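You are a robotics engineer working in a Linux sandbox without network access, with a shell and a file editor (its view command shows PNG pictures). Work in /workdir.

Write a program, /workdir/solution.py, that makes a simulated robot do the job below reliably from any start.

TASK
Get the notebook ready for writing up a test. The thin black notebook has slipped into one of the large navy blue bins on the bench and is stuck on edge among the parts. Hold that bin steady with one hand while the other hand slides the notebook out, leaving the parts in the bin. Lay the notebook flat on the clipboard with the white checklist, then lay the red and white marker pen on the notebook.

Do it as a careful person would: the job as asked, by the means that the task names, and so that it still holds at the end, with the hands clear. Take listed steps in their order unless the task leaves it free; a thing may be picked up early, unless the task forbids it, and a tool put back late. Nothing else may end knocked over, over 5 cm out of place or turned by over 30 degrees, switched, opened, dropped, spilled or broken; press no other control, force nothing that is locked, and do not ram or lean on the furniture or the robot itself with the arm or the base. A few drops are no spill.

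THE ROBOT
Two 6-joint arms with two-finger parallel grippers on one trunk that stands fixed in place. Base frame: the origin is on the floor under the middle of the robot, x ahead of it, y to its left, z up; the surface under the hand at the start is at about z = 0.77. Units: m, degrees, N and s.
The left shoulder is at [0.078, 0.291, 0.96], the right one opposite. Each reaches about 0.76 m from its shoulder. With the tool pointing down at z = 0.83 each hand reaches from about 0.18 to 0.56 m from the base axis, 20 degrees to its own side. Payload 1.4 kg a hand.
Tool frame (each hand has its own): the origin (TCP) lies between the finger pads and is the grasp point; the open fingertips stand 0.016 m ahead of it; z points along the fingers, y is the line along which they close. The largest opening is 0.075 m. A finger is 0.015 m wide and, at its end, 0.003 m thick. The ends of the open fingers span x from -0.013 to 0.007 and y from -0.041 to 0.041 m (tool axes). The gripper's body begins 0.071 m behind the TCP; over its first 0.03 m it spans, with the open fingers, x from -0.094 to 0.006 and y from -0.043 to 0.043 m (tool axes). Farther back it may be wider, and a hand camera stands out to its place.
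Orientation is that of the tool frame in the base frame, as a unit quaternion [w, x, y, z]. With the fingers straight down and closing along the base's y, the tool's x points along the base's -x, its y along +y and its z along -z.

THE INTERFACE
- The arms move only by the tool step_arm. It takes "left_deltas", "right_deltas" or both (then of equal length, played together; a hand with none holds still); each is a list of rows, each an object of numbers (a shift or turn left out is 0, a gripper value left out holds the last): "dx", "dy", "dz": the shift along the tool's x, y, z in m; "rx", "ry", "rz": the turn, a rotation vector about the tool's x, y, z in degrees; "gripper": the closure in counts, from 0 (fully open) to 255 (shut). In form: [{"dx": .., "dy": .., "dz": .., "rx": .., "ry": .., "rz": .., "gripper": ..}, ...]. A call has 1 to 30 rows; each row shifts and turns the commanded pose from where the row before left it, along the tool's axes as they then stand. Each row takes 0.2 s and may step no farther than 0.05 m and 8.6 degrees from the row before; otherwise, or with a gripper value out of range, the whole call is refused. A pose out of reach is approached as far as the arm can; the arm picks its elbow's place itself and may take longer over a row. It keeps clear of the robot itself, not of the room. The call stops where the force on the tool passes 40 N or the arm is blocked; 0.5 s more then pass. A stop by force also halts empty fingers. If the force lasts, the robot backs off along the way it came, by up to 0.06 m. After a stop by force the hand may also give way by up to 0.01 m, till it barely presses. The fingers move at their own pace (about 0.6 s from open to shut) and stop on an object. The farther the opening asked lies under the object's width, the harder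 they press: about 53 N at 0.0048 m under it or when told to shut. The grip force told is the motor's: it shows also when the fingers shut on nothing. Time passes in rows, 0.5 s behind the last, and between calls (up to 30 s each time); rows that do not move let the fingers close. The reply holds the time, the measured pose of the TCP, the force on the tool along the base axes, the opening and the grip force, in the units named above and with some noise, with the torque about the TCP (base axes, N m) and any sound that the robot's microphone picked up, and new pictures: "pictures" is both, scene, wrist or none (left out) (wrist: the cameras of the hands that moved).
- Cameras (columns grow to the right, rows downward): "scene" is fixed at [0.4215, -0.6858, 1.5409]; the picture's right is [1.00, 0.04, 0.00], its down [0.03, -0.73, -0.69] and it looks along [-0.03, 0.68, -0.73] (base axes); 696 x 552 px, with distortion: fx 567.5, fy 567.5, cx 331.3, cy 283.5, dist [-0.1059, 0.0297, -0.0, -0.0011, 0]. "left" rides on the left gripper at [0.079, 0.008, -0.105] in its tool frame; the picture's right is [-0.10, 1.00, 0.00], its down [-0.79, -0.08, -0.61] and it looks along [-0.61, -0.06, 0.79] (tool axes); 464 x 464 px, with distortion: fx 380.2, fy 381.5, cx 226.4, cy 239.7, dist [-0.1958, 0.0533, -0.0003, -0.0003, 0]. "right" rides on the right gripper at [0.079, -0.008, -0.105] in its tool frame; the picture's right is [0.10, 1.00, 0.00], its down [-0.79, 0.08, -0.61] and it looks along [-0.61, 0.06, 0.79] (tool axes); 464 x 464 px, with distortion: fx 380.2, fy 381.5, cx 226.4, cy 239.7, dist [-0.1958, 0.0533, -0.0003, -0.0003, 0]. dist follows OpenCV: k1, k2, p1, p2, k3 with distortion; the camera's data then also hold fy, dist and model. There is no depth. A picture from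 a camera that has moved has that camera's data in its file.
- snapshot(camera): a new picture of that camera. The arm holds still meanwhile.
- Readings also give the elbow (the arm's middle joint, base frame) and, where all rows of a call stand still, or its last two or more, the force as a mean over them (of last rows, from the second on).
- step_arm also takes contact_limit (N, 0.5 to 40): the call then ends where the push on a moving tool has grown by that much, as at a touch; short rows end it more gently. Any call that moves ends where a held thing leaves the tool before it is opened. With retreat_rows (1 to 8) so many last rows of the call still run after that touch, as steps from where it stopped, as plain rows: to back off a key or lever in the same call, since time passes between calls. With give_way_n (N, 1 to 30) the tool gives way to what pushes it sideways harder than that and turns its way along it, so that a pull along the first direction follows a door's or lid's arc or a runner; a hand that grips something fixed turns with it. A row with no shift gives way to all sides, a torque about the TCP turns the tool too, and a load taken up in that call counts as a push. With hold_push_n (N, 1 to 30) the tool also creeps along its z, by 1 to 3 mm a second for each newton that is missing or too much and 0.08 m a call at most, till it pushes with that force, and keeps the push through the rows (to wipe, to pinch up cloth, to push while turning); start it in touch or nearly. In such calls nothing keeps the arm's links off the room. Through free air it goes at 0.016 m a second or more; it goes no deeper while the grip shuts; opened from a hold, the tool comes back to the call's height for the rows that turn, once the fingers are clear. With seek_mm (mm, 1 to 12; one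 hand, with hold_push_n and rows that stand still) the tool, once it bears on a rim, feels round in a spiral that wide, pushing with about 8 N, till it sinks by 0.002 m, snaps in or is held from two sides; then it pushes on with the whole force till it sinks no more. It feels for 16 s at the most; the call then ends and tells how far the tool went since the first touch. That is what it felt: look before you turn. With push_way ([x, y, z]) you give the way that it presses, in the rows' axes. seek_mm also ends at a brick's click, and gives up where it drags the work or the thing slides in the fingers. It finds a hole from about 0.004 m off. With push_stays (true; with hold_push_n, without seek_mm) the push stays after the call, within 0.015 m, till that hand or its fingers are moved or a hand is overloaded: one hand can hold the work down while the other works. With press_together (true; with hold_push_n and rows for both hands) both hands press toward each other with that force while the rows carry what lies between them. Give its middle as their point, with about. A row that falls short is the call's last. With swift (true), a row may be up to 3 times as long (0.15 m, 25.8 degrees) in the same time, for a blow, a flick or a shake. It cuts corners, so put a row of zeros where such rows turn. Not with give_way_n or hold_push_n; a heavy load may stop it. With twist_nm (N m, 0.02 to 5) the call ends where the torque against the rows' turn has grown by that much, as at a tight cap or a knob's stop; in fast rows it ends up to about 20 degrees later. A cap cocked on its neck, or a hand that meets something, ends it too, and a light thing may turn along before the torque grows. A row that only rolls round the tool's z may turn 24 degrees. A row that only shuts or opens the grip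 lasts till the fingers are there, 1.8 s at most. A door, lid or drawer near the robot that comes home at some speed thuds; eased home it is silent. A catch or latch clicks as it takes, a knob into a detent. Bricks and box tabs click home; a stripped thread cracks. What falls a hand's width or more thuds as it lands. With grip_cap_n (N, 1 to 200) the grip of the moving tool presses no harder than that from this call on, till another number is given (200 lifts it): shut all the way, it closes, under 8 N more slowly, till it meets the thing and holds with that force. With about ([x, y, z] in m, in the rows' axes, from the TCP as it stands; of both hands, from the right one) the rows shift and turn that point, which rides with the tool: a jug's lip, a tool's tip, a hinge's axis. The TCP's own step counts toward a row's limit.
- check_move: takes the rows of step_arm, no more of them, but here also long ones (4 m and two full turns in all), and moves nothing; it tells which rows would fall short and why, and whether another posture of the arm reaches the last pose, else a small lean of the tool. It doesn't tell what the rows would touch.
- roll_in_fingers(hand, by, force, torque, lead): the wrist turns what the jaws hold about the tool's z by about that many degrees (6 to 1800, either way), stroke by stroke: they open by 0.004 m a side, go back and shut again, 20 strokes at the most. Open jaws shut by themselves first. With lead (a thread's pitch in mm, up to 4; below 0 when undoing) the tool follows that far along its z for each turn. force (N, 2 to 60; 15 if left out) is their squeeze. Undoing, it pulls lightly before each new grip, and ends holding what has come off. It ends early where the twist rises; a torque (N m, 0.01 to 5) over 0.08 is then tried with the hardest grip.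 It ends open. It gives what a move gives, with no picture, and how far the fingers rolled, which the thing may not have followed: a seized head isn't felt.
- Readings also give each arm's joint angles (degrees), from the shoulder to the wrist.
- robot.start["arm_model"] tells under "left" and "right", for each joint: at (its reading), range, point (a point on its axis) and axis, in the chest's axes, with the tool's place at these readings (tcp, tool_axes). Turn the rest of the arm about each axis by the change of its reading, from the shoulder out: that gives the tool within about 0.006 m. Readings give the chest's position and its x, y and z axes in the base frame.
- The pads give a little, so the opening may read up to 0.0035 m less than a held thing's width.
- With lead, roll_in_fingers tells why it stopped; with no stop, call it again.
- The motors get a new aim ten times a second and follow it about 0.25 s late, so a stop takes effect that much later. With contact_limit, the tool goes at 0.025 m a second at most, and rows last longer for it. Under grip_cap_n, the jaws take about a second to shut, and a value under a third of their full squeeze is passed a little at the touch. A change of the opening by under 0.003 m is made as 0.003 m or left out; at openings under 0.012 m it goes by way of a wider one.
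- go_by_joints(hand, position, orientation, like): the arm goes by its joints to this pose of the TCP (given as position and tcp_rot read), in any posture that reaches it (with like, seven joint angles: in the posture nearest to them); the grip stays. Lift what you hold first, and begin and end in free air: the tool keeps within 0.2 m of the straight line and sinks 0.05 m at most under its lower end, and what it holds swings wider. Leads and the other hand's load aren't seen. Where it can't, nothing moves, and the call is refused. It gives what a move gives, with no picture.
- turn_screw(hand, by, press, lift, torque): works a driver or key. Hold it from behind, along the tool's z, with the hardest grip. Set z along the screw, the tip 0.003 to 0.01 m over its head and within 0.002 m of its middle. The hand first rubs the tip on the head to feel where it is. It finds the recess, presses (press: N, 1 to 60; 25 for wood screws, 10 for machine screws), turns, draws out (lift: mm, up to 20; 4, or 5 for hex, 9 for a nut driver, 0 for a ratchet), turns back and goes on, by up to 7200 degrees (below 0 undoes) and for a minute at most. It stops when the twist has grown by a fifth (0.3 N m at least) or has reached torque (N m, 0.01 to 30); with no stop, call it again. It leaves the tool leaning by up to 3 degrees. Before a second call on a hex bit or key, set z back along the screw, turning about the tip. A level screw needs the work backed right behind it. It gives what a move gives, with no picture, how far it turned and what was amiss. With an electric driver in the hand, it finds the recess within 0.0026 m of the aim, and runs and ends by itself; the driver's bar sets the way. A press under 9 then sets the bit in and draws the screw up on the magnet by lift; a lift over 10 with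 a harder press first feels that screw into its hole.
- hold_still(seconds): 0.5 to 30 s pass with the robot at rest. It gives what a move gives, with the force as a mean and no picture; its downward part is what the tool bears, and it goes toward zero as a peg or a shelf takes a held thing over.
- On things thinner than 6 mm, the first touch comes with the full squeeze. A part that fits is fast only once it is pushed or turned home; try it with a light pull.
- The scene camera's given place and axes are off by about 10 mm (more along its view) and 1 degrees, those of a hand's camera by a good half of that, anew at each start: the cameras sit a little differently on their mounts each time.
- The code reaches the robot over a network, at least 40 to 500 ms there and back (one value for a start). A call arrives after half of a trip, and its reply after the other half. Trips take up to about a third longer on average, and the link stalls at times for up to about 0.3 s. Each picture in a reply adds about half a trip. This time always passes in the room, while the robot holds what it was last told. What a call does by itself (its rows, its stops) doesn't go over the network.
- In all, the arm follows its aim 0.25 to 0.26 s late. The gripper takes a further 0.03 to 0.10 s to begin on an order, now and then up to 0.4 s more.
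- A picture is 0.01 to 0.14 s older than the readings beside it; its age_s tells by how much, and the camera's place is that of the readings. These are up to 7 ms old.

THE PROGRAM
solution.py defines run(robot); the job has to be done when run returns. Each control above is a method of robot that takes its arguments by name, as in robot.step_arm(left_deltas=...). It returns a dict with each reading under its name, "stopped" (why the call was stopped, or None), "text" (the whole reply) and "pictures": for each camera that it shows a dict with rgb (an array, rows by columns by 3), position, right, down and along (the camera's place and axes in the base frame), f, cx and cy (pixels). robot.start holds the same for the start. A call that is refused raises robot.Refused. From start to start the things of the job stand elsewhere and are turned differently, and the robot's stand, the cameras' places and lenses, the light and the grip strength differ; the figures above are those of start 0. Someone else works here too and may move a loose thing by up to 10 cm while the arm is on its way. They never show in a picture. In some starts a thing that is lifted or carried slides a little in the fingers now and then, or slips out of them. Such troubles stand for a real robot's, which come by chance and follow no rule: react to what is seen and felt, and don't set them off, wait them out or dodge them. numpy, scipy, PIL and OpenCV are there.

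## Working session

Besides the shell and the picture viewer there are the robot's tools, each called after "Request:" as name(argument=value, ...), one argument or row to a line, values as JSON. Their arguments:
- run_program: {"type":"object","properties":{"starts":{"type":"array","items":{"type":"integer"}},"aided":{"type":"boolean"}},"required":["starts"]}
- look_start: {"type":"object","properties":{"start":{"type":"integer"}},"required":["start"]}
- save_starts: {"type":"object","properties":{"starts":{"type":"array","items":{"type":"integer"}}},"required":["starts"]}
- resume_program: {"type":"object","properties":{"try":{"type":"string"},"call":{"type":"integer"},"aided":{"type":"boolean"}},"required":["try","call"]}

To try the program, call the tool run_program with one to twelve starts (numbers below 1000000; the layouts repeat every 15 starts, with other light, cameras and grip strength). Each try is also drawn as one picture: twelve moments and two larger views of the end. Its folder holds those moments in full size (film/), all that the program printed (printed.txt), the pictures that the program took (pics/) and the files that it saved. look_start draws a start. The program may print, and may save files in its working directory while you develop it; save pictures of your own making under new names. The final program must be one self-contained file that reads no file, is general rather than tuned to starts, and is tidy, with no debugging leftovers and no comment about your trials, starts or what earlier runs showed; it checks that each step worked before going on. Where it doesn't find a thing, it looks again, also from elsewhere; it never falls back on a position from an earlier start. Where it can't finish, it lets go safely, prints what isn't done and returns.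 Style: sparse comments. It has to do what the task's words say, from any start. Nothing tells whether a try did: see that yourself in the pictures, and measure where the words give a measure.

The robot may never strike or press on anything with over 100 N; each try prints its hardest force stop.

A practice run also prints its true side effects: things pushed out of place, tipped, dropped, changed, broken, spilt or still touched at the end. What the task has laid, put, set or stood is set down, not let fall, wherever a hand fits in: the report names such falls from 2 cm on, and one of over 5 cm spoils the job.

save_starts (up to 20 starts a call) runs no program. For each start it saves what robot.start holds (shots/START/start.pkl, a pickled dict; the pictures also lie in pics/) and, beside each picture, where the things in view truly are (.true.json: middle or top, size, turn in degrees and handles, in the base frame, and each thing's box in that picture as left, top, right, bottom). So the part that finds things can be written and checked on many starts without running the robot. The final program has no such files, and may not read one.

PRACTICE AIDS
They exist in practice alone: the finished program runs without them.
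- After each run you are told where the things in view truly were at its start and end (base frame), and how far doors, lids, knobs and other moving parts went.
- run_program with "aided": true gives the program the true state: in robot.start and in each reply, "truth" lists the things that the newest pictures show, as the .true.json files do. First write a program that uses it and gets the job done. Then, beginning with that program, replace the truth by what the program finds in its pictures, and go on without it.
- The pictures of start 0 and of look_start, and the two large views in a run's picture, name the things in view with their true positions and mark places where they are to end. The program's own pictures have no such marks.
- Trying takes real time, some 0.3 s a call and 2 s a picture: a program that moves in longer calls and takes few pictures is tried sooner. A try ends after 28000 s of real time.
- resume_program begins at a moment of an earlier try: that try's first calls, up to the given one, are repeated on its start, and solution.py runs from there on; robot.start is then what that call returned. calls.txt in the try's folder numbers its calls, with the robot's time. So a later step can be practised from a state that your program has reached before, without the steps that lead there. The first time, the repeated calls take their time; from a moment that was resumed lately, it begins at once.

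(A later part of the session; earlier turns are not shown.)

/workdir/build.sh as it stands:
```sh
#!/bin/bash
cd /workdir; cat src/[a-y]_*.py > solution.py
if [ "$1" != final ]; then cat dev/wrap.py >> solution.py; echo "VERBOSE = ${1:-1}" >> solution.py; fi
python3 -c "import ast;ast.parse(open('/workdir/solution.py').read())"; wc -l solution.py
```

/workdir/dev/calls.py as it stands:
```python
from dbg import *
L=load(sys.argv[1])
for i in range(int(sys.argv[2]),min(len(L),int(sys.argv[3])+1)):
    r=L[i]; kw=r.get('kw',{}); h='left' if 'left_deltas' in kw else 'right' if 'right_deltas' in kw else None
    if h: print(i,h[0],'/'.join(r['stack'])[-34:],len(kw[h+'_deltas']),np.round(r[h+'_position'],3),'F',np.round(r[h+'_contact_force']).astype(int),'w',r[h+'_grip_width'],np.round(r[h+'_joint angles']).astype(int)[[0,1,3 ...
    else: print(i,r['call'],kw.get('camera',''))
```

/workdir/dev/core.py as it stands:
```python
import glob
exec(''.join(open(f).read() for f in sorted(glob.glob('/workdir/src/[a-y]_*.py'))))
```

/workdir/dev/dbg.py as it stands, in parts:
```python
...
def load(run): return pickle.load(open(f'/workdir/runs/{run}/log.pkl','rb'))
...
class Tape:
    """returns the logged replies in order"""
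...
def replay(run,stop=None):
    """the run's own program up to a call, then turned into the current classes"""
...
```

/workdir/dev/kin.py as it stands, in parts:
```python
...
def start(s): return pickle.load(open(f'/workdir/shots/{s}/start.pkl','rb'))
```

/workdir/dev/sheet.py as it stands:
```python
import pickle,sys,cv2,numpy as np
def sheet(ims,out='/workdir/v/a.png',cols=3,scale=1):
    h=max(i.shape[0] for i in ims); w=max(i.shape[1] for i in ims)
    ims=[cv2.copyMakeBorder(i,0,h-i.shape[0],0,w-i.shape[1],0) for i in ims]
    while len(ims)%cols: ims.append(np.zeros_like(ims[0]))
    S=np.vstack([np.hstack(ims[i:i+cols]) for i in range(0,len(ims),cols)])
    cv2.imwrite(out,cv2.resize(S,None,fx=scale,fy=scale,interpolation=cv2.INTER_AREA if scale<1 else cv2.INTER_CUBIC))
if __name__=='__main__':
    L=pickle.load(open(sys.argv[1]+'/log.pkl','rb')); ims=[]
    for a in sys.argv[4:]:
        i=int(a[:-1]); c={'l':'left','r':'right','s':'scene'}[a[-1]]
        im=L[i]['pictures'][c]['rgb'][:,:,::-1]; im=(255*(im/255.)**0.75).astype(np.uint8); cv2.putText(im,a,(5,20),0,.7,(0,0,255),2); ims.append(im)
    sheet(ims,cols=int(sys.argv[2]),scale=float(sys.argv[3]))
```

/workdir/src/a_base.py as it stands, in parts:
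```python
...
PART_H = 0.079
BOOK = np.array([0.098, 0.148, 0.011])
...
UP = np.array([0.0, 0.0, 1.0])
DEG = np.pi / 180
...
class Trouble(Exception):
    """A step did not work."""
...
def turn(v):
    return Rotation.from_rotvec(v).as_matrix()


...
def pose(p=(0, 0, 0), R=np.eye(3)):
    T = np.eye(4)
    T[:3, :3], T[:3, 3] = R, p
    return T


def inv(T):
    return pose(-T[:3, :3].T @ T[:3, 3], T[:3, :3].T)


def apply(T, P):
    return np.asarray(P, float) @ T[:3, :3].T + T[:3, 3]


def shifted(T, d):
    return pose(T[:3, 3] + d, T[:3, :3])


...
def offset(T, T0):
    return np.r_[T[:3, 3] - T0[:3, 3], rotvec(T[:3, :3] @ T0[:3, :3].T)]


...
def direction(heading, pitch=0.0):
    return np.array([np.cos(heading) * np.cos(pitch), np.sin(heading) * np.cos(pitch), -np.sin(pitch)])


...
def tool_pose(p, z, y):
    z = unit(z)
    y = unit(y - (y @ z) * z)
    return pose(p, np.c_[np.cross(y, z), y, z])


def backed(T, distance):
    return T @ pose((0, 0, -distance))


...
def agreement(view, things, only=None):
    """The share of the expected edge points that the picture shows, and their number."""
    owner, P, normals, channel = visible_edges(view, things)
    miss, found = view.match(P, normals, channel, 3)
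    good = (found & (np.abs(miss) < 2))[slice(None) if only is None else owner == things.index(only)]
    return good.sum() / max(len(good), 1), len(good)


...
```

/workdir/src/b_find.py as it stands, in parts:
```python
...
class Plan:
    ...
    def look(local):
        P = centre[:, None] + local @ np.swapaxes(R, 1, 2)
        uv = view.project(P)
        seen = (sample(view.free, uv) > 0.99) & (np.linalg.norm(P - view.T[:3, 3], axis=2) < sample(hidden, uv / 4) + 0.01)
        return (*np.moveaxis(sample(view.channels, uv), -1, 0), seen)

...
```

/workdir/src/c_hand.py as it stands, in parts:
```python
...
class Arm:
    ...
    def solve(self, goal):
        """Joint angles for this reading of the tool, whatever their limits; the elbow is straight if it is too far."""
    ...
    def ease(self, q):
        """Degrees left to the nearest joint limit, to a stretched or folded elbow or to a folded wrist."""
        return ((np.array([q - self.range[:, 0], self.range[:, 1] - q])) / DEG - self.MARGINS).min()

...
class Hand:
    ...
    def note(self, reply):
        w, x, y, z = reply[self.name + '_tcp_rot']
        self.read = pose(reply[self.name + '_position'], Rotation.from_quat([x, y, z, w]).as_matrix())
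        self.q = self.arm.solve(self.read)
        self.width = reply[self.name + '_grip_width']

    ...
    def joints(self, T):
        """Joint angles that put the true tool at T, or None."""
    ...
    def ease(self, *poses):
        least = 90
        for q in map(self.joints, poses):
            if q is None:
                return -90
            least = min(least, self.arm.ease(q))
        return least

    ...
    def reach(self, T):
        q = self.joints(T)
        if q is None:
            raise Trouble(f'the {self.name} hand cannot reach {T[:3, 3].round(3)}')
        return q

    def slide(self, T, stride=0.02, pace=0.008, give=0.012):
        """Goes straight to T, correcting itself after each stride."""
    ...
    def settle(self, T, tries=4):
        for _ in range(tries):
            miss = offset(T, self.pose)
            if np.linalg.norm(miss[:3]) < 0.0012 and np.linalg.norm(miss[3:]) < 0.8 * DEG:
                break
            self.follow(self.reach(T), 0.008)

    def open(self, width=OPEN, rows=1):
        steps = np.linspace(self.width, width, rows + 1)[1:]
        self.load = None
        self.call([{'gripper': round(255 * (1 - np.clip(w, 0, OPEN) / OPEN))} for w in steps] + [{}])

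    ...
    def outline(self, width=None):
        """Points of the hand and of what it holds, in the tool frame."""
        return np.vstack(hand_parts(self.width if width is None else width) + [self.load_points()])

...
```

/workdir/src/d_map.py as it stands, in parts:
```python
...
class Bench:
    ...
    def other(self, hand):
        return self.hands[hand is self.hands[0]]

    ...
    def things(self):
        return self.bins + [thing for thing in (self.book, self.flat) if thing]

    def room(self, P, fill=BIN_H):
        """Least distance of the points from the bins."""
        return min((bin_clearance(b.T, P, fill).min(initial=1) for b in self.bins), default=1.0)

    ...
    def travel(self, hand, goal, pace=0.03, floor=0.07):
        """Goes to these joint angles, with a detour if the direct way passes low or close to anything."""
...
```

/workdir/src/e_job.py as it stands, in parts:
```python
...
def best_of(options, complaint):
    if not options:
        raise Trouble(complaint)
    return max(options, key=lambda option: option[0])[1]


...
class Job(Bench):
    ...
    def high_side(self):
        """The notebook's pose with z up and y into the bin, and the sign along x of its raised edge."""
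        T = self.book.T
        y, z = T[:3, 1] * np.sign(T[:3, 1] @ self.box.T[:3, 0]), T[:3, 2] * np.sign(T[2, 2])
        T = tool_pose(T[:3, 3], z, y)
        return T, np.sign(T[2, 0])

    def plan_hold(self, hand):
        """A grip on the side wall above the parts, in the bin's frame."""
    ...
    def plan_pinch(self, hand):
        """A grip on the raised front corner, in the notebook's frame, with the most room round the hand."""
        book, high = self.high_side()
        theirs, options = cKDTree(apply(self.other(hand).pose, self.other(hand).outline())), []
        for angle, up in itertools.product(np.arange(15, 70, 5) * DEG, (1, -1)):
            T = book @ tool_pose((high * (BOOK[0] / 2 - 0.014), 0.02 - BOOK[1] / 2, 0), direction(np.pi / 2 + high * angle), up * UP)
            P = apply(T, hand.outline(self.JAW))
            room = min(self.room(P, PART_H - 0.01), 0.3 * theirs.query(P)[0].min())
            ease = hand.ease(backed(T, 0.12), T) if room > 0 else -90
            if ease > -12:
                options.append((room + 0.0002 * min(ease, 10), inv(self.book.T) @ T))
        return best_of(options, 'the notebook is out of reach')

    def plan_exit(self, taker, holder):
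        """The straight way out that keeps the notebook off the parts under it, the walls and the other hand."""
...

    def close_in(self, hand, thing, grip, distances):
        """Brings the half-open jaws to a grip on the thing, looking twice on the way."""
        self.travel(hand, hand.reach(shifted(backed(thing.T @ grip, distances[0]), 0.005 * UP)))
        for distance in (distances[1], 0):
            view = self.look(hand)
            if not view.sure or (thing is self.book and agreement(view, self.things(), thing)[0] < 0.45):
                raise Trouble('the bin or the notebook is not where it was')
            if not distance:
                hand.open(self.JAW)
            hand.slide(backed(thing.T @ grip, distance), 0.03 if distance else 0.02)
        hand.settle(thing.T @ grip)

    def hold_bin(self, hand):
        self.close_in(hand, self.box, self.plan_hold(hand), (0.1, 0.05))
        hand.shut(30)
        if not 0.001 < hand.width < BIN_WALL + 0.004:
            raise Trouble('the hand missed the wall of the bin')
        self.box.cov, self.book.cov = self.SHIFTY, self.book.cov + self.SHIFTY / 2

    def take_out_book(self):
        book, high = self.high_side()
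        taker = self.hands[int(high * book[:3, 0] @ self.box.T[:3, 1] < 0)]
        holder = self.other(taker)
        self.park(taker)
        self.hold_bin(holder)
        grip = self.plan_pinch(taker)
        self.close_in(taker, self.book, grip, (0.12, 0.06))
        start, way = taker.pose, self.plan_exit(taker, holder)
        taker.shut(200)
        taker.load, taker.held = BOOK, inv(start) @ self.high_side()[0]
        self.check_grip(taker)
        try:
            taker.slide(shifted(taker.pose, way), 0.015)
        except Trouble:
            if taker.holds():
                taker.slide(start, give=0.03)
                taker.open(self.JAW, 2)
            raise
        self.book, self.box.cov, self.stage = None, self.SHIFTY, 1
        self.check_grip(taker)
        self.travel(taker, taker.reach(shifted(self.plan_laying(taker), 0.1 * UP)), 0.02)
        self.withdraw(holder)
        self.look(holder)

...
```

```bash
cd /workdir/dev; python3 calls.py 017_start40 52 82; cat > t40.py <<'E'
from dbg import *
j=replay('017_start40',50)
print(j.book is not None, [h.width for h in j.hands])
for run,stop in (('017_start40',54),):
    j=replay(run,stop); hand=j.hands[1]
    book, high = j.high_side()
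    theirs=M.cKDTree(M.apply(j.other(hand).pose, j.other(hand).outline()))
    for up in (1,-1):
      for angle in np.arange(15,70,5)*M.DEG:
        T = book @ M.tool_pose((high * (M.BOOK[0] / 2 - 0.014), 0.02 - M.BOOK[1] / 2, 0), M.direction(np.pi / 2 + high * angle), up * M.UP)
        P = M.apply(T, hand.outline(j.JAW))
        q=hand.joints(T)
        print(up,round(angle/M.DEG),round(j.room(P,M.PART_H-0.01),4),round(0.3*theirs.query(P)[0].min(),4),round(hand.ease(M.backed(T,.12)),1),round(hand.ease(T),1),None if q is None else (q/M.DEG).round(), round(np.arcsin(-T[2,2])/M.DEG))
E
python3 t40.py
```

```text
52 l ook/hold_bin/close_in/slide/follow 3 [0.688 0.143 0.868] F [-14   4   0] w 0.0343 [11 57 60 12 78 -7] 
53 l ook/hold_bin/close_in/slide/follow 3 [0.702 0.137 0.858] F [-9  2  1] w 0.0343 [12 63 50 16 78 -7] 
54 l take_out_book/hold_bin/shut 3 [0.702 0.136 0.858] F [-1  1  1] w 0.0029 [12 63 50 16 78 -7] 
55 r ke_out_book/close_in/travel/follow 13 [ 0.49  -0.29   0.998] F [-8 -1 -4] w 0.0749 [  4  14  88  48  85 -48] 
56 r ke_out_book/close_in/travel/follow 12 [0.586 0.009 0.956] F [2 1 0] w 0.0749 [  32   40   69   29   80 -100] 
57 r ake_out_book/close_in/look/picture 5 [0.586 0.009 0.956] F [-2 -1  0] w 0.0749 [  32   40   69   29   80 -100] 
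58 snapshot right
59 r ake_out_book/close_in/slide/follow 3 [0.593 0.02  0.94 ] F [-7 -4 -2] w 0.0749 [  32   44   66   29   80 -100] 
60 r ake_out_book/close_in/slide/follow 3 [0.606 0.033 0.928] F [-12  -7  -1] w 0.0749 [ 33  49  60  29  80 -99] 
61 r ake_out_book/close_in/slide/follow 3 [0.613 0.045 0.913] F [-6 -4  0] w 0.0749 [ 33  54  56  29  80 -99] 
62 r ake_out_book/close_in/look/picture 5 [0.613 0.045 0.913] F [-5 -4  0] w 0.0749 [ 33  54  56  29  80 -99] 
63 snapshot right
64 r take_out_book/close_in/open 2 [0.613 0.045 0.913] F [-2 -1  0] w 0.0338 [ 33  54  56  29  80 -99] 
65 r ake_out_book/close_in/slide/follow 2 [0.621 0.052 0.902] F [-7 -5  0] w 0.0338 [ 34  57  52  29  81 -99] 
66 r ake_out_book/close_in/slide/follow 3 [0.63  0.064 0.894] F [-6 -3  0] w 0.0338 [ 34  63  42  33  81 -99] 
67 r ake_out_book/close_in/slide/follow 2 [0.634 0.068 0.878] F [3 2 1] w 0.0338 [ 34  67  38  34  81 -99] 
68 r ake_out_book/close_in/slide/follow 7 [0.638 0.074 0.849] F [ 4  2 -1] w 0.0338 [ 34  79  18  44  81 -98] 
69 l clear/withdraw/open 3 [0.702 0.136 0.858] F [-2  1  0] w 0.0338 [12 63 50 16 78 -7] 
70 l clear/withdraw/slide/follow 3 [0.683 0.143 0.866] F [14 -4 -2] w 0.0338 [11 57 59 14 78 -7] 
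71 l clear/withdraw/slide/follow 4 [0.667 0.152 0.884] F [ 8 -2  0] w 0.0338 [11 50 68 11 77 -8] 
72 l clear/withdraw/slide/follow 3 [0.653 0.16  0.899] F [12 -3 -1] w 0.0338 [10 45 74 10 76 -8] 
73 l clear/withdraw/slide/follow 3 [0.634 0.166 0.909] F [ 7 -2 -1] w 0.0338 [10 40 80 10 76 -8] 
74 l clear/withdraw/open 2 [0.632 0.166 0.909] F [ 3 -1 -1] w 0.0746 [10 40 80 10 76 -8] 
75 r clear/withdraw/slide/follow 7 [0.64  0.071 0.926] F [-5 -2 -1] w 0.0338 [ 34  60  44  27  81 -99] 
76 l clear/park/travel/follow 16 [0.253 0.409 1.017] F [3 1 3] w 0.0746 [-30 -15 109  71  90   0] 
77 r clear/park/travel/follow 10 [ 0.481 -0.14   1.006] F [-2  0 -2] w 0.0338 [ 22  16  86  47  81 -51] 
78 r clear/park/travel/follow 16 [ 0.252 -0.411  1.005] F [ 3 -1  3] w 0.0338 [-30 -15 111  69  90   0] 
79 snapshot scene
80 r _bins/adds_bins/peer/travel/follow 15 [ 0.421 -0.044  0.969] F [-6 -7 -5] w 0.0338 [ 41  35  61  75 118  63] 
81 r p_bins/adds_bins/peer/look/picture 5 [ 0.421 -0.044  0.969] F [-3 -4 -2] w 0.0338 [ 41  35  61  75 118  63] 
82 snapshot right
ended End() 50
True [0.0343, 0.0749]
ended End() 54
1 15 0.0114 0.002 20.8 -21.2 [ 40.  82.  14.  39. 135.  84.] 28
1 20 0.0109 0.0031 26.9 -15.0 [ 38.  78.  20.  36. 129.  83.] 31
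1 25 0.0093 0.0038 29.3 -9.5 [ 37.  75.  25.  34. 123.  83.] 34
1 30 0.0072 0.0042 31.4 -8.2 [ 35.  74.  27.  34. 117.  82.] 36
1 35 0.0052 0.0047 33.4 -9.4 [ 34.  74.  26.  35. 111.  81.] 38
1 40 0.0043 0.0052 35.0 -14.5 [ 33.  76.  21.  39. 105.  80.] 41
1 45 0.0051 0.0057 33.8 -21.2 [31. 79. 14. 43. 99. 79.] 42
1 50 0.0052 0.0063 31.3 -21.2 [30. 79. 14. 44. 93. 78.] 44
1 55 0.003 0.0069 27.5 -21.2 [28. 80. 14. 44. 87. 77.] 44
1 60 0.0011 0.0073 21.9 -21.2 [27. 80. 14. 45. 81. 76.] 45
1 65 -0.0007 0.0077 14.0 -21.2 [26. 80. 14. 46. 75. 75.] 45
-1 15 0.0107 0.0008 -21.2 -21.2 [ 45.  88.  14.  36. 139. -91.] 28
-1 20 0.011 0.0008 3.4 -21.2 [ 45.  87.  14.  37. 134. -91.] 31
-1 25 0.0111 0.0003 15.7 -21.2 [ 44.  86.  14.  37. 128. -92.] 34
-1 30 0.0102 0.0021 23.9 -21.2 [ 43.  85.  14.  38. 123. -93.] 36
-1 35 0.0108 0.0016 29.5 -21.2 [ 42.  84.  14.  39. 117. -93.] 38
-1 40 0.0106 0.0006 27.6 -21.2 [ 41.  83.  14.  39. 111. -94.] 41
-1 45 0.0104 0.0007 25.8 -8.8 [ 40.  76.  26.  34. 105. -95.] 42
-1 50 0.0104 0.0015 24.0 -3.7 [ 38.  73.  31.  32.  99. -95.] 44
-1 55 0.0105 0.0021 22.1 -1.3 [ 37.  71.  34.  32.  93. -96.] 44
-1 60 0.0106 0.0029 20.1 -0.7 [ 36.  71.  34.  33.  87. -97.] 45
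-1 65 0.0106 0.0035 17.9 -2.0 [ 34.  71.  33.  34.  81. -98.] 45
```

```bash
cd /workdir/dev; cat > t41.py <<'E'
from dbg import *
import glob,os
for d in sorted(glob.glob('/workdir/runs/01[0-9]_*')):
    if not os.path.exists(d+'/log.pkl'): continue
    L=load(os.path.basename(d)); out=[]
    for i,r in enumerate(L):
        st=r.get('stack',[])
        if st[-2:]==['take_out_book','shut']:
            h='left' if 'left_deltas' in r['kw'] else 'right'
            w,x,y,z=r[h+'_tcp_rot']; R=M.Rotation.from_quat([x,y,z,w]).as_matrix()
            out.append(f"{i} {h[0]} {np.round(r[h+'_joint angles']).astype(int)[[0,1,3,4,5,6]]} {np.round(r[h+'_position'],3)} pitch {np.degrees(np.arcsin(-R[2,2])):.0f}")
    print(os.path.basename(d),*out)
E
python3 t41.py; python3 -c "
import pickle;s=pickle.load(open('/workdir/shots/0/start.pkl','rb'));print(s['arm_model']['right'])"
```

```text
010_start1
010_start10
010_start11
010_start13
010_start14
010_start2
010_start3
010_start5
010_start7
010_start8
011_start1
011_start3
012_start3
013_start1 64 r [30 62 49 18 94 83] [0.636 0.077 0.889] pitch 39
013_start13 71 r [29 65 43 22 89 84] [0.64  0.078 0.894] pitch 40
013_start3 71 r [32 62 48 20 96 78] [0.628 0.087 0.892] pitch 39
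013_start5 70 r [ 35  68  39  26 111  84] [0.639 0.078 0.876] pitch 39
014_start16 71 r [29 65 44 22 88 82] [0.637 0.074 0.891] pitch 41
014_start18 74 r [ 35  60  52  16 108  79] [0.629 0.085 0.895] pitch 36
014_start20 61 r [ 35  69  37  27 111  84] [0.641 0.08  0.875] pitch 40
014_start28 62 r [30 64 46 21 91 84] [0.638 0.078 0.895] pitch 40
015_start15 69 r [30 63 47 21 94 80] [0.635 0.077 0.889] pitch 40
015_start17 67 r [ 34  64  47  19 109  85] [0.641 0.077 0.885] pitch 38
015_start19 62 r [ 34  65  44  22 106  79] [0.634 0.084 0.885] pitch 39
015_start21 66 r [ 34  71  34  29 111  80] [0.644 0.076 0.87 ] pitch 40
015_start22 62 r [ 36  64  46  20 112  85] [0.634 0.084 0.887] pitch 37
015_start23 62 r [ 34  67  41  24 108  79] [0.639 0.077 0.876] pitch 39
015_start24 64 r [31 61 49 18 92 82] [0.63  0.087 0.904] pitch 38
015_start25 69 r [ 34  72  30  32 109  81] [0.646 0.074 0.87 ] pitch 41
015_start26 64 r [ 34  63  48  19 108  81] [0.636 0.079 0.888] pitch 37
015_start27 65 r [ 34  70  34  30 110  83] [0.644 0.074 0.871] pitch 41
015_start29 62 r [ 33  69  38  27 108  83] [0.643 0.074 0.871] pitch 41
015_start33 63 r [32 62 49 19 96 77] [0.628 0.086 0.893] pitch 39
017_start32 63 r [ 34  64  46  21 110  85] [0.64  0.076 0.884] pitch 38
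017_start36 66 r [ 34  70  35  29 110  81] [0.642 0.076 0.871] pitch 40
017_start39 65 r [31 61 50 16 92 83] [0.631 0.088 0.902] pitch 38
017_start40 137 r [ 33  68  39  26 105  81] [0.644 0.072 0.867] pitch 41
017_start41 62 r [31 64 46 21 96 80] [0.634 0.08  0.888] pitch 40
017_start48 71 r [32 61 49 20 96 78] [0.625 0.086 0.901] pitch 39
{'at': [38.68, 6.01, 0.0, 87.88, 85.85, 89.92, 38.6], 'range': [[-148.0, 173.0], [-88.0, 118.0], [0.0, 0.0], [2.0, 175.0], [-88.0, 88.0], [2.0, 178.0], [-118.0, 118.0]], 'point': [[0.06, -0.3, -0.0409], [0.0756, -0.2875, 0.0], [0.0756, -0.2875, 0.0], [0.0972, -0.2702, 0.2625], [0.2912, -0.1149, 0.3058], [0.3223, -0.09, 0.232], [0.2916, -0.1146, 0.1965]], 'axis': [[0.0, 0.0, 1.0], [-0.6249, 0.7807, 0.0], [0.0, 0.0, 0.0], [-0.6249, 0.7807, 0.0], [-0.6249, 0.7807, 0.0], [-0.7807, -0.6249, -0.0046], [0.0027, 0.0039, -1.0]], 'slides': [False, False, False, False, False, False, False], 'tcp': [0.2479, -0.1141, 0.0654], 'tool_axes': [[-1.0, -0.0013, -0.0027], [-0.0013, 1.0, 0.0039], [0.0027, 0.0039, -1.0]]}
```

```bash
cd /workdir/dev; cat > t42.py <<'E'
from dbg import *
L=load('017_start40')
j=replay('017_start40',64); h=j.hands[1]
for i in (64,65,66,67,68,75):
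    h.note(L[i]); P=h.pose
    print(i,(h.q/M.DEG).round(1),'read',h.read[:3,3],'true',P[:3,3],'inbook',M.apply(M.inv(j.book.T),P[:3,3]),np.degrees(np.arcsin(-P[2,2])).round(1), [ {k:round(v,3) for k,v in r.items()} for r in L[i]['kw']['right_deltas']][-1:])
E
python3 t42.py
```

```text
ended End() 64
64 [ 33.3  53.6  55.8  28.9  80.6 -99.5] read [0.6134 0.0454 0.9131] true [0.6181 0.0414 0.9188] inbook [ 0.0916 -0.0798 -0.0006] 45.0 [{}]
65 [ 33.5  57.2  51.8  29.2  80.6 -99.3] read [0.6206 0.0522 0.9021] true [0.6252 0.0482 0.9076] inbook [ 0.0784 -0.0729 -0.0015] 45.0 [{'dx': -0.0, 'dy': -0.0, 'dz': 0.008, 'rx': -0.012, 'ry': 0.026, 'rz': 0.013}]
66 [ 34.1  63.2  42.1  32.9  81.4 -99. ] read [0.6302 0.0645 0.8942] true [0.6347 0.0605 0.8992] inbook [ 0.0625 -0.0672  0.0035] 45.1 [{'dx': -0.0, 'dy': -0.0, 'dz': 0.005, 'rx': -0.048, 'ry': 0.048, 'rz': 0.012}]
67 [ 34.2  67.   38.1  33.6  81.4 -98.9] read [0.6345 0.0684 0.8781] true [0.639  0.0644 0.8829] inbook [ 0.0486 -0.06   -0.0038] 45.6 [{'dx': 0.0, 'dy': 0.002, 'dz': 0.007, 'rx': -0.036, 'ry': -0.14, 'rz': 0.105}]
68 [ 34.4  78.5  19.7  43.2  81.3 -98.4] read [0.6375 0.0738 0.8493] true [0.6424 0.0701 0.8531] inbook [ 0.0249 -0.05   -0.0201] 48.4 [{'dx': -0.0, 'dy': -0.0, 'dz': 0.002, 'rx': 0.054, 'ry': 0.002, 'rz': 0.015}]
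75 [ 34.1  60.4  44.6  27.1  81.1 -99. ] read [0.6401 0.0712 0.9262] true [0.6435 0.0665 0.9319] inbook [ 0.0777 -0.0724  0.034 ] 39.1 [{'dx': -0.0, 'dy': 0.002, 'dz': -0.005, 'rx': -0.008, 'ry': -0.017, 'rz': -0.024}]
```

```bash
cd /workdir/dev; cat > t42.py <<'E'
from dbg import *
L=load('017_start40')
j=replay('017_start40',58); h=j.hands[1]
# rebuild the command chain
j0=M.Job(Tape(L)); C=j0.hands[1].read
for i in range(1,79):
    for r in L[i].get('kw',{}).get('right_deltas',[]):
        C=C@M.pose([r.get(k,0) for k in ('dx','dy','dz')],M.turn(np.array([r.get(k,0) for k in ('rx','ry','rz')])*M.DEG))
    if i>=56 and 'right_deltas' in L[i].get('kw',{}):
        h.note(L[i]); print(i,(h.q/M.DEG).round(1),((h.arm.solve(C)-h.q)/M.DEG).round(1),(M.offset(C,h.read)*[1e3,1e3,1e3,57,57,57]).round(1), L[i]['right_contact_force'])
print(L[68]['text'][:600])
E
python3 t42.py
```

```text
ended End() 58
56 [  31.6   40.5   68.9   29.5   79.6 -100.2] [ 0.2  0.2  0.3 -0.5 -0.1 -0.4] [-0.6  2.5 -2.9 -0.2 -0.1  0.5] [2.3, 1.2, 0.2]
57 [  31.6   40.5   68.9   29.4   79.6 -100.2] [ 0.2  0.2  0.3 -0.4 -0.1 -0.4] [-0.6  2.4 -2.6 -0.2 -0.1  0.5] [-1.5, -1.1, 0.1]
59 [  32.2   44.2   66.    28.9   79.8 -100.1] [ 0.2  0.6 -0.6 -0.4  0.3  0. ] [ 2.   3.  -1.   0.1 -0.4 -0. ] [-6.6, -4.4, -1.9]
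60 [ 32.6  49.2  60.5  28.6  80.2 -99.5] [ 0.3  0.5 -0.4 -0.3  0.4  0.1] [ 0.2  3.  -2.1 -0.1 -0.2  0. ] [-11.6, -6.7, -1.2]
61 [ 33.3  53.6  55.8  29.1  80.6 -99.4] [ 0.3  0.9 -0.9  0.2  0.2 -0. ] [ 0.2  3.1 -3.9 -0.3  0.1  0.2] [-6.1, -3.7, 0.3]
62 [ 33.3  53.6  55.8  29.1  80.6 -99.4] [ 0.3  0.9 -0.9  0.2  0.2 -0. ] [ 0.2  3.1 -4.  -0.3  0.1  0.2] [-4.8, -3.8, -0.1]
64 [ 33.3  53.6  55.8  28.9  80.6 -99.5] [ 0.2  0.9 -0.9  0.4  0.2  0. ] [-0.2  2.6 -4.2 -0.3  0.2  0.1] [-2.1, -1.3, 0.5]
65 [ 33.5  57.2  51.8  29.2  80.6 -99.3] [ 0.4  1.3 -1.9  1.1  0.4  0.2] [-0.1  3.9 -4.  -0.4  0.3  0. ] [-7.2, -5.1, -0.2]
66 [ 34.1  63.2  42.1  32.9  81.4 -99. ] [ 0.2  0.3  0.6 -0.3  0.   0.2] [-2.4  0.9 -6.6 -0.3  0.6  0. ] [-5.6, -3.4, 0.1]
67 [ 34.2  67.   38.1  33.6  81.4 -98.9] [ 0.2  0.8 -0.9  0.3 -0.1  0.3] [-1.2  2.8 -3.6  0.1  0.4  0.1] [3.1, 1.7, 1.1]
68 [ 34.4  78.5  19.7  43.2  81.3 -98.4] [ 0.3 -2.2  2.3 -3.1  0.2  0.2] [ 4.4  6.7 17.7  1.7 -2.4  0. ] [4.2, 2.4, -1.1]
75 [ 34.1  60.4  44.6  27.1  81.1 -99. ] [-0.1  1.   0.5  4.5 -0.2  0.1] [-12.7  -9.  -29.5  -3.2   5.1   0. ] [-5.3, -2.2, -1.1]
77 [ 21.6  15.6  85.4  46.8  80.5 -51.3] [-0.2 -1.1  1.6 -0.5  0.   0.1] [-4.  -3.2 -0.4  0.1 -0.  -0.3] [-2.0, -0.2, -2.4]
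78 [-29.9 -15.1 111.1  68.8  90.1  -0. ] [-0.3 -1.1  0.4  0.7  0.3  0.1] [-5.7  1.1  1.4 -0.2  0.2 -0.5] [3.4, -1.3, 2.7]
time_s: 119.1
left_position: [0.7017, 0.136, 0.8576]
left_tcp_rot: [0.424, 0.192, 0.878, -0.115]
left_contact_force: [-1.0, 0.4, 0.6]
left_ft_torque: [0.02, 0.02, -0.01]
left_grip_width: 0.0029
left_grip_force: 31.1
left_joint angles: [11.7, 62.9, 0.0, 49.9, 16.2, 77.7, -7.1]
left_elbow: [0.3099, 0.2478, 1.0801]
right_position: [0.6375, 0.0738, 0.8493]
right_tcp_rot: [-0.317, 0.872, -0.354, 0.114]
right_contact_force: [4.2, 2.4, -1.1]
right_ft_torque: [-0.12, 0.11, -0.01]
right_grip_width: 0.0338
right_grip_force: 0.5
right_joint angles: [34.4, 79.3, 0.0, 18.1, 44.0, 81.4, -98.3]
right_elbow: 
```

```bash
cd /workdir; python3 - <<'E'
p='src/e_job.py'; s=open(p).read()
old=s[s.index("        for angle, up in itertools.product(np.arange(15, 70, 5) * DEG, (1, -1)):"):s.index("        return best_of(options, 'the notebook is out of reach')\n\n    def plan_exit")]
new='''        for angle, tilt in itertools.product(range(15, 70, 5), (0, 3, 6, 9)):
            ahead = direction((90 + high * angle) * DEG, -tilt * DEG)
            T = book @ tool_pose((high * (BOOK[0] / 2 - 0.014), 0.02 - BOOK[1] / 2, 0), ahead, high * UP)
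            P = apply(T, hand.outline(self.JAW))
            room = min(self.room(P, PART_H - 0.01), 0.3 * theirs.query(P)[0].min())
            ease = hand.ease(backed(T, 0.12), T) if room > 0 else -90
            if ease > -8:
                options.append((5000 * room + min(ease, 10) + 2 * min(ease - 3, 0) - 3 * tilt, inv(self.book.T) @ T))
'''
s=s.replace(old,new)
old=s[s.index("    def close_in("):s.index("    def hold_bin(")]
new='''    def close_in(self, hand, thing, plan, distances):
        """Brings the half-open jaws to a grip on the thing, looking twice on the way."""
        self.travel(hand, hand.reach(shifted(backed(thing.T @ plan(hand), distances[0]), 0.005 * UP)))
        for distance in (distances[1], 0):
            view = self.look(hand)
            if not view.sure or (thing is self.book and agreement(view, self.things(), thing)[0] < 0.45):
                raise Trouble('the bin or the notebook is not where it was')
            if distance:
                grip = plan(hand)
            else:
                hand.open(self.JAW)
            hand.slide(backed(thing.T @ grip, distance), 0.03 if distance else 0.02)
        hand.settle(thing.T @ grip)

'''
s=s.replace(old,new)
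s=s.replace("self.close_in(hand, self.box, self.plan_hold(hand), (0.1, 0.05))","self.close_in(hand, self.box, self.plan_hold, (0.1, 0.05))")
s=s.replace("""        grip = self.plan_pinch(taker)
        self.close_in(taker, self.book, grip, (0.12, 0.06))
""","""        self.close_in(taker, self.book, self.plan_pinch, (0.12, 0.06))
""")
s=s.replace("""        taker.load, taker.held = BOOK, inv(start) @ self.high_side()[0]
""","""        held = inv(start) @ self.high_side()[0]
        taker.load, taker.held = BOOK, pose(R=turn(np.cross(held[:3, 2], [0, high, 0]))) @ held
""")
open(p,'w').write(s)
E
./build.sh 0; cat dev/core.py | head -20; cd dev; cat > t43.py <<'E'
from dbg import *
import glob,os
for d in sorted(glob.glob('/workdir/runs/01[57]_*'))[-12:]:
    run=os.path.basename(d); L=load(run)
    i0=next(i for i,r in enumerate(L) if r.get('stack',[])[-2:]==['hold_bin','shut'])
    i1=next(i for i,r in enumerate(L) if i>i0 and r['call']=='snapshot')
    for i in (i0,i1):
        j=replay(run,i); h=j.hands[1]; book,high=j.high_side()
        T=j.book.T@j.plan_pinch(h); z=book[:3,:3].T@T[:3,2]
        print(run,i,high,'angle',round(np.degrees(np.arctan2(z[1],z[0]))-90),'tilt',round(np.degrees(np.arcsin(z[2]))),(h.joints(T)/M.DEG).round(),round(h.ease(T),1))
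E
python3 t43.py | grep -v ended
```

```text
1456 solution.py
import glob
exec(''.join(open(f).read() for f in sorted(glob.glob('/workdir/src/[a-y]_*.py'))))
015_start24 51 1.0 angle 50 tilt 0 [31. 63. 47. 18. 93. 82.] 12.1
015_start24 54 1.0 angle 50 tilt 0 [31. 61. 49. 17. 93. 82.] 14.3
015_start25 55 1.0 angle 30 tilt 3 [ 36.  66.  44.  20. 116.  80.] 9.2
015_start25 58 1.0 angle 30 tilt 3 [ 35.  68.  42.  21. 116.  80.] 6.9
015_start26 48 1.0 angle 35 tilt 0 [ 35.  66.  43.  22. 109.  81.] 8.1
015_start26 52 1.0 angle 45 tilt 0 [31. 64. 44. 22. 96. 79.] 9.2
015_start27 50 1.0 angle 30 tilt 3 [ 35.  66.  45.  19. 116.  81.] 10.0
015_start27 53 1.0 angle 30 tilt 3 [ 35.  66.  45.  19. 116.  82.] 9.9
015_start29 48 1.0 angle 35 tilt 0 [ 34.  67.  41.  25. 108.  83.] 5.9
015_start29 51 1.0 angle 40 tilt 3 [ 32.  65.  46.  19. 101.  82.] 10.8
015_start33 49 1.0 angle 45 tilt 0 [32. 64. 45. 22. 96. 78.] 10.2
015_start33 52 1.0 angle 35 tilt 0 [ 35.  61.  52.  15. 109.  79.] 17.5
017_start32 49 1.0 angle 35 tilt 0 [ 34.  65.  44.  22. 110.  84.] 8.9
017_start32 52 1.0 angle 35 tilt 0 [ 34.  65.  44.  22. 110.  85.] 8.9
017_start36 51 1.0 angle 35 tilt 0 [ 35.  67.  39.  27. 111.  80.] 4.1
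017_start36 54 1.0 angle 30 tilt 3 [ 36.  66.  46.  19. 116.  79.] 10.8
017_start39 53 1.0 angle 50 tilt 0 [31. 63. 48. 17. 93. 82.] 12.8
017_start39 56 1.0 angle 50 tilt 0 [31. 61. 49. 17. 92. 82.] 14.3
017_start40 54 1.0 angle 30 tilt 3 [ 35.  68.  40.  23. 116.  80.] 5.1
017_start40 58 1.0 angle 40 tilt 6 [ 32.  66.  45.  18. 103.  78.] 9.5
017_start41 48 1.0 angle 45 tilt 0 [32. 65. 43. 23. 96. 80.] 8.4
017_start41 51 1.0 angle 45 tilt 0 [32. 64. 45. 22. 96. 79.] 10.4
017_start48 54 1.0 angle 45 tilt 0 [33. 64. 45. 22. 96. 78.] 9.6
017_start48 57 1.0 angle 45 tilt 0 [33. 62. 48. 19. 97. 78.] 12.9
```

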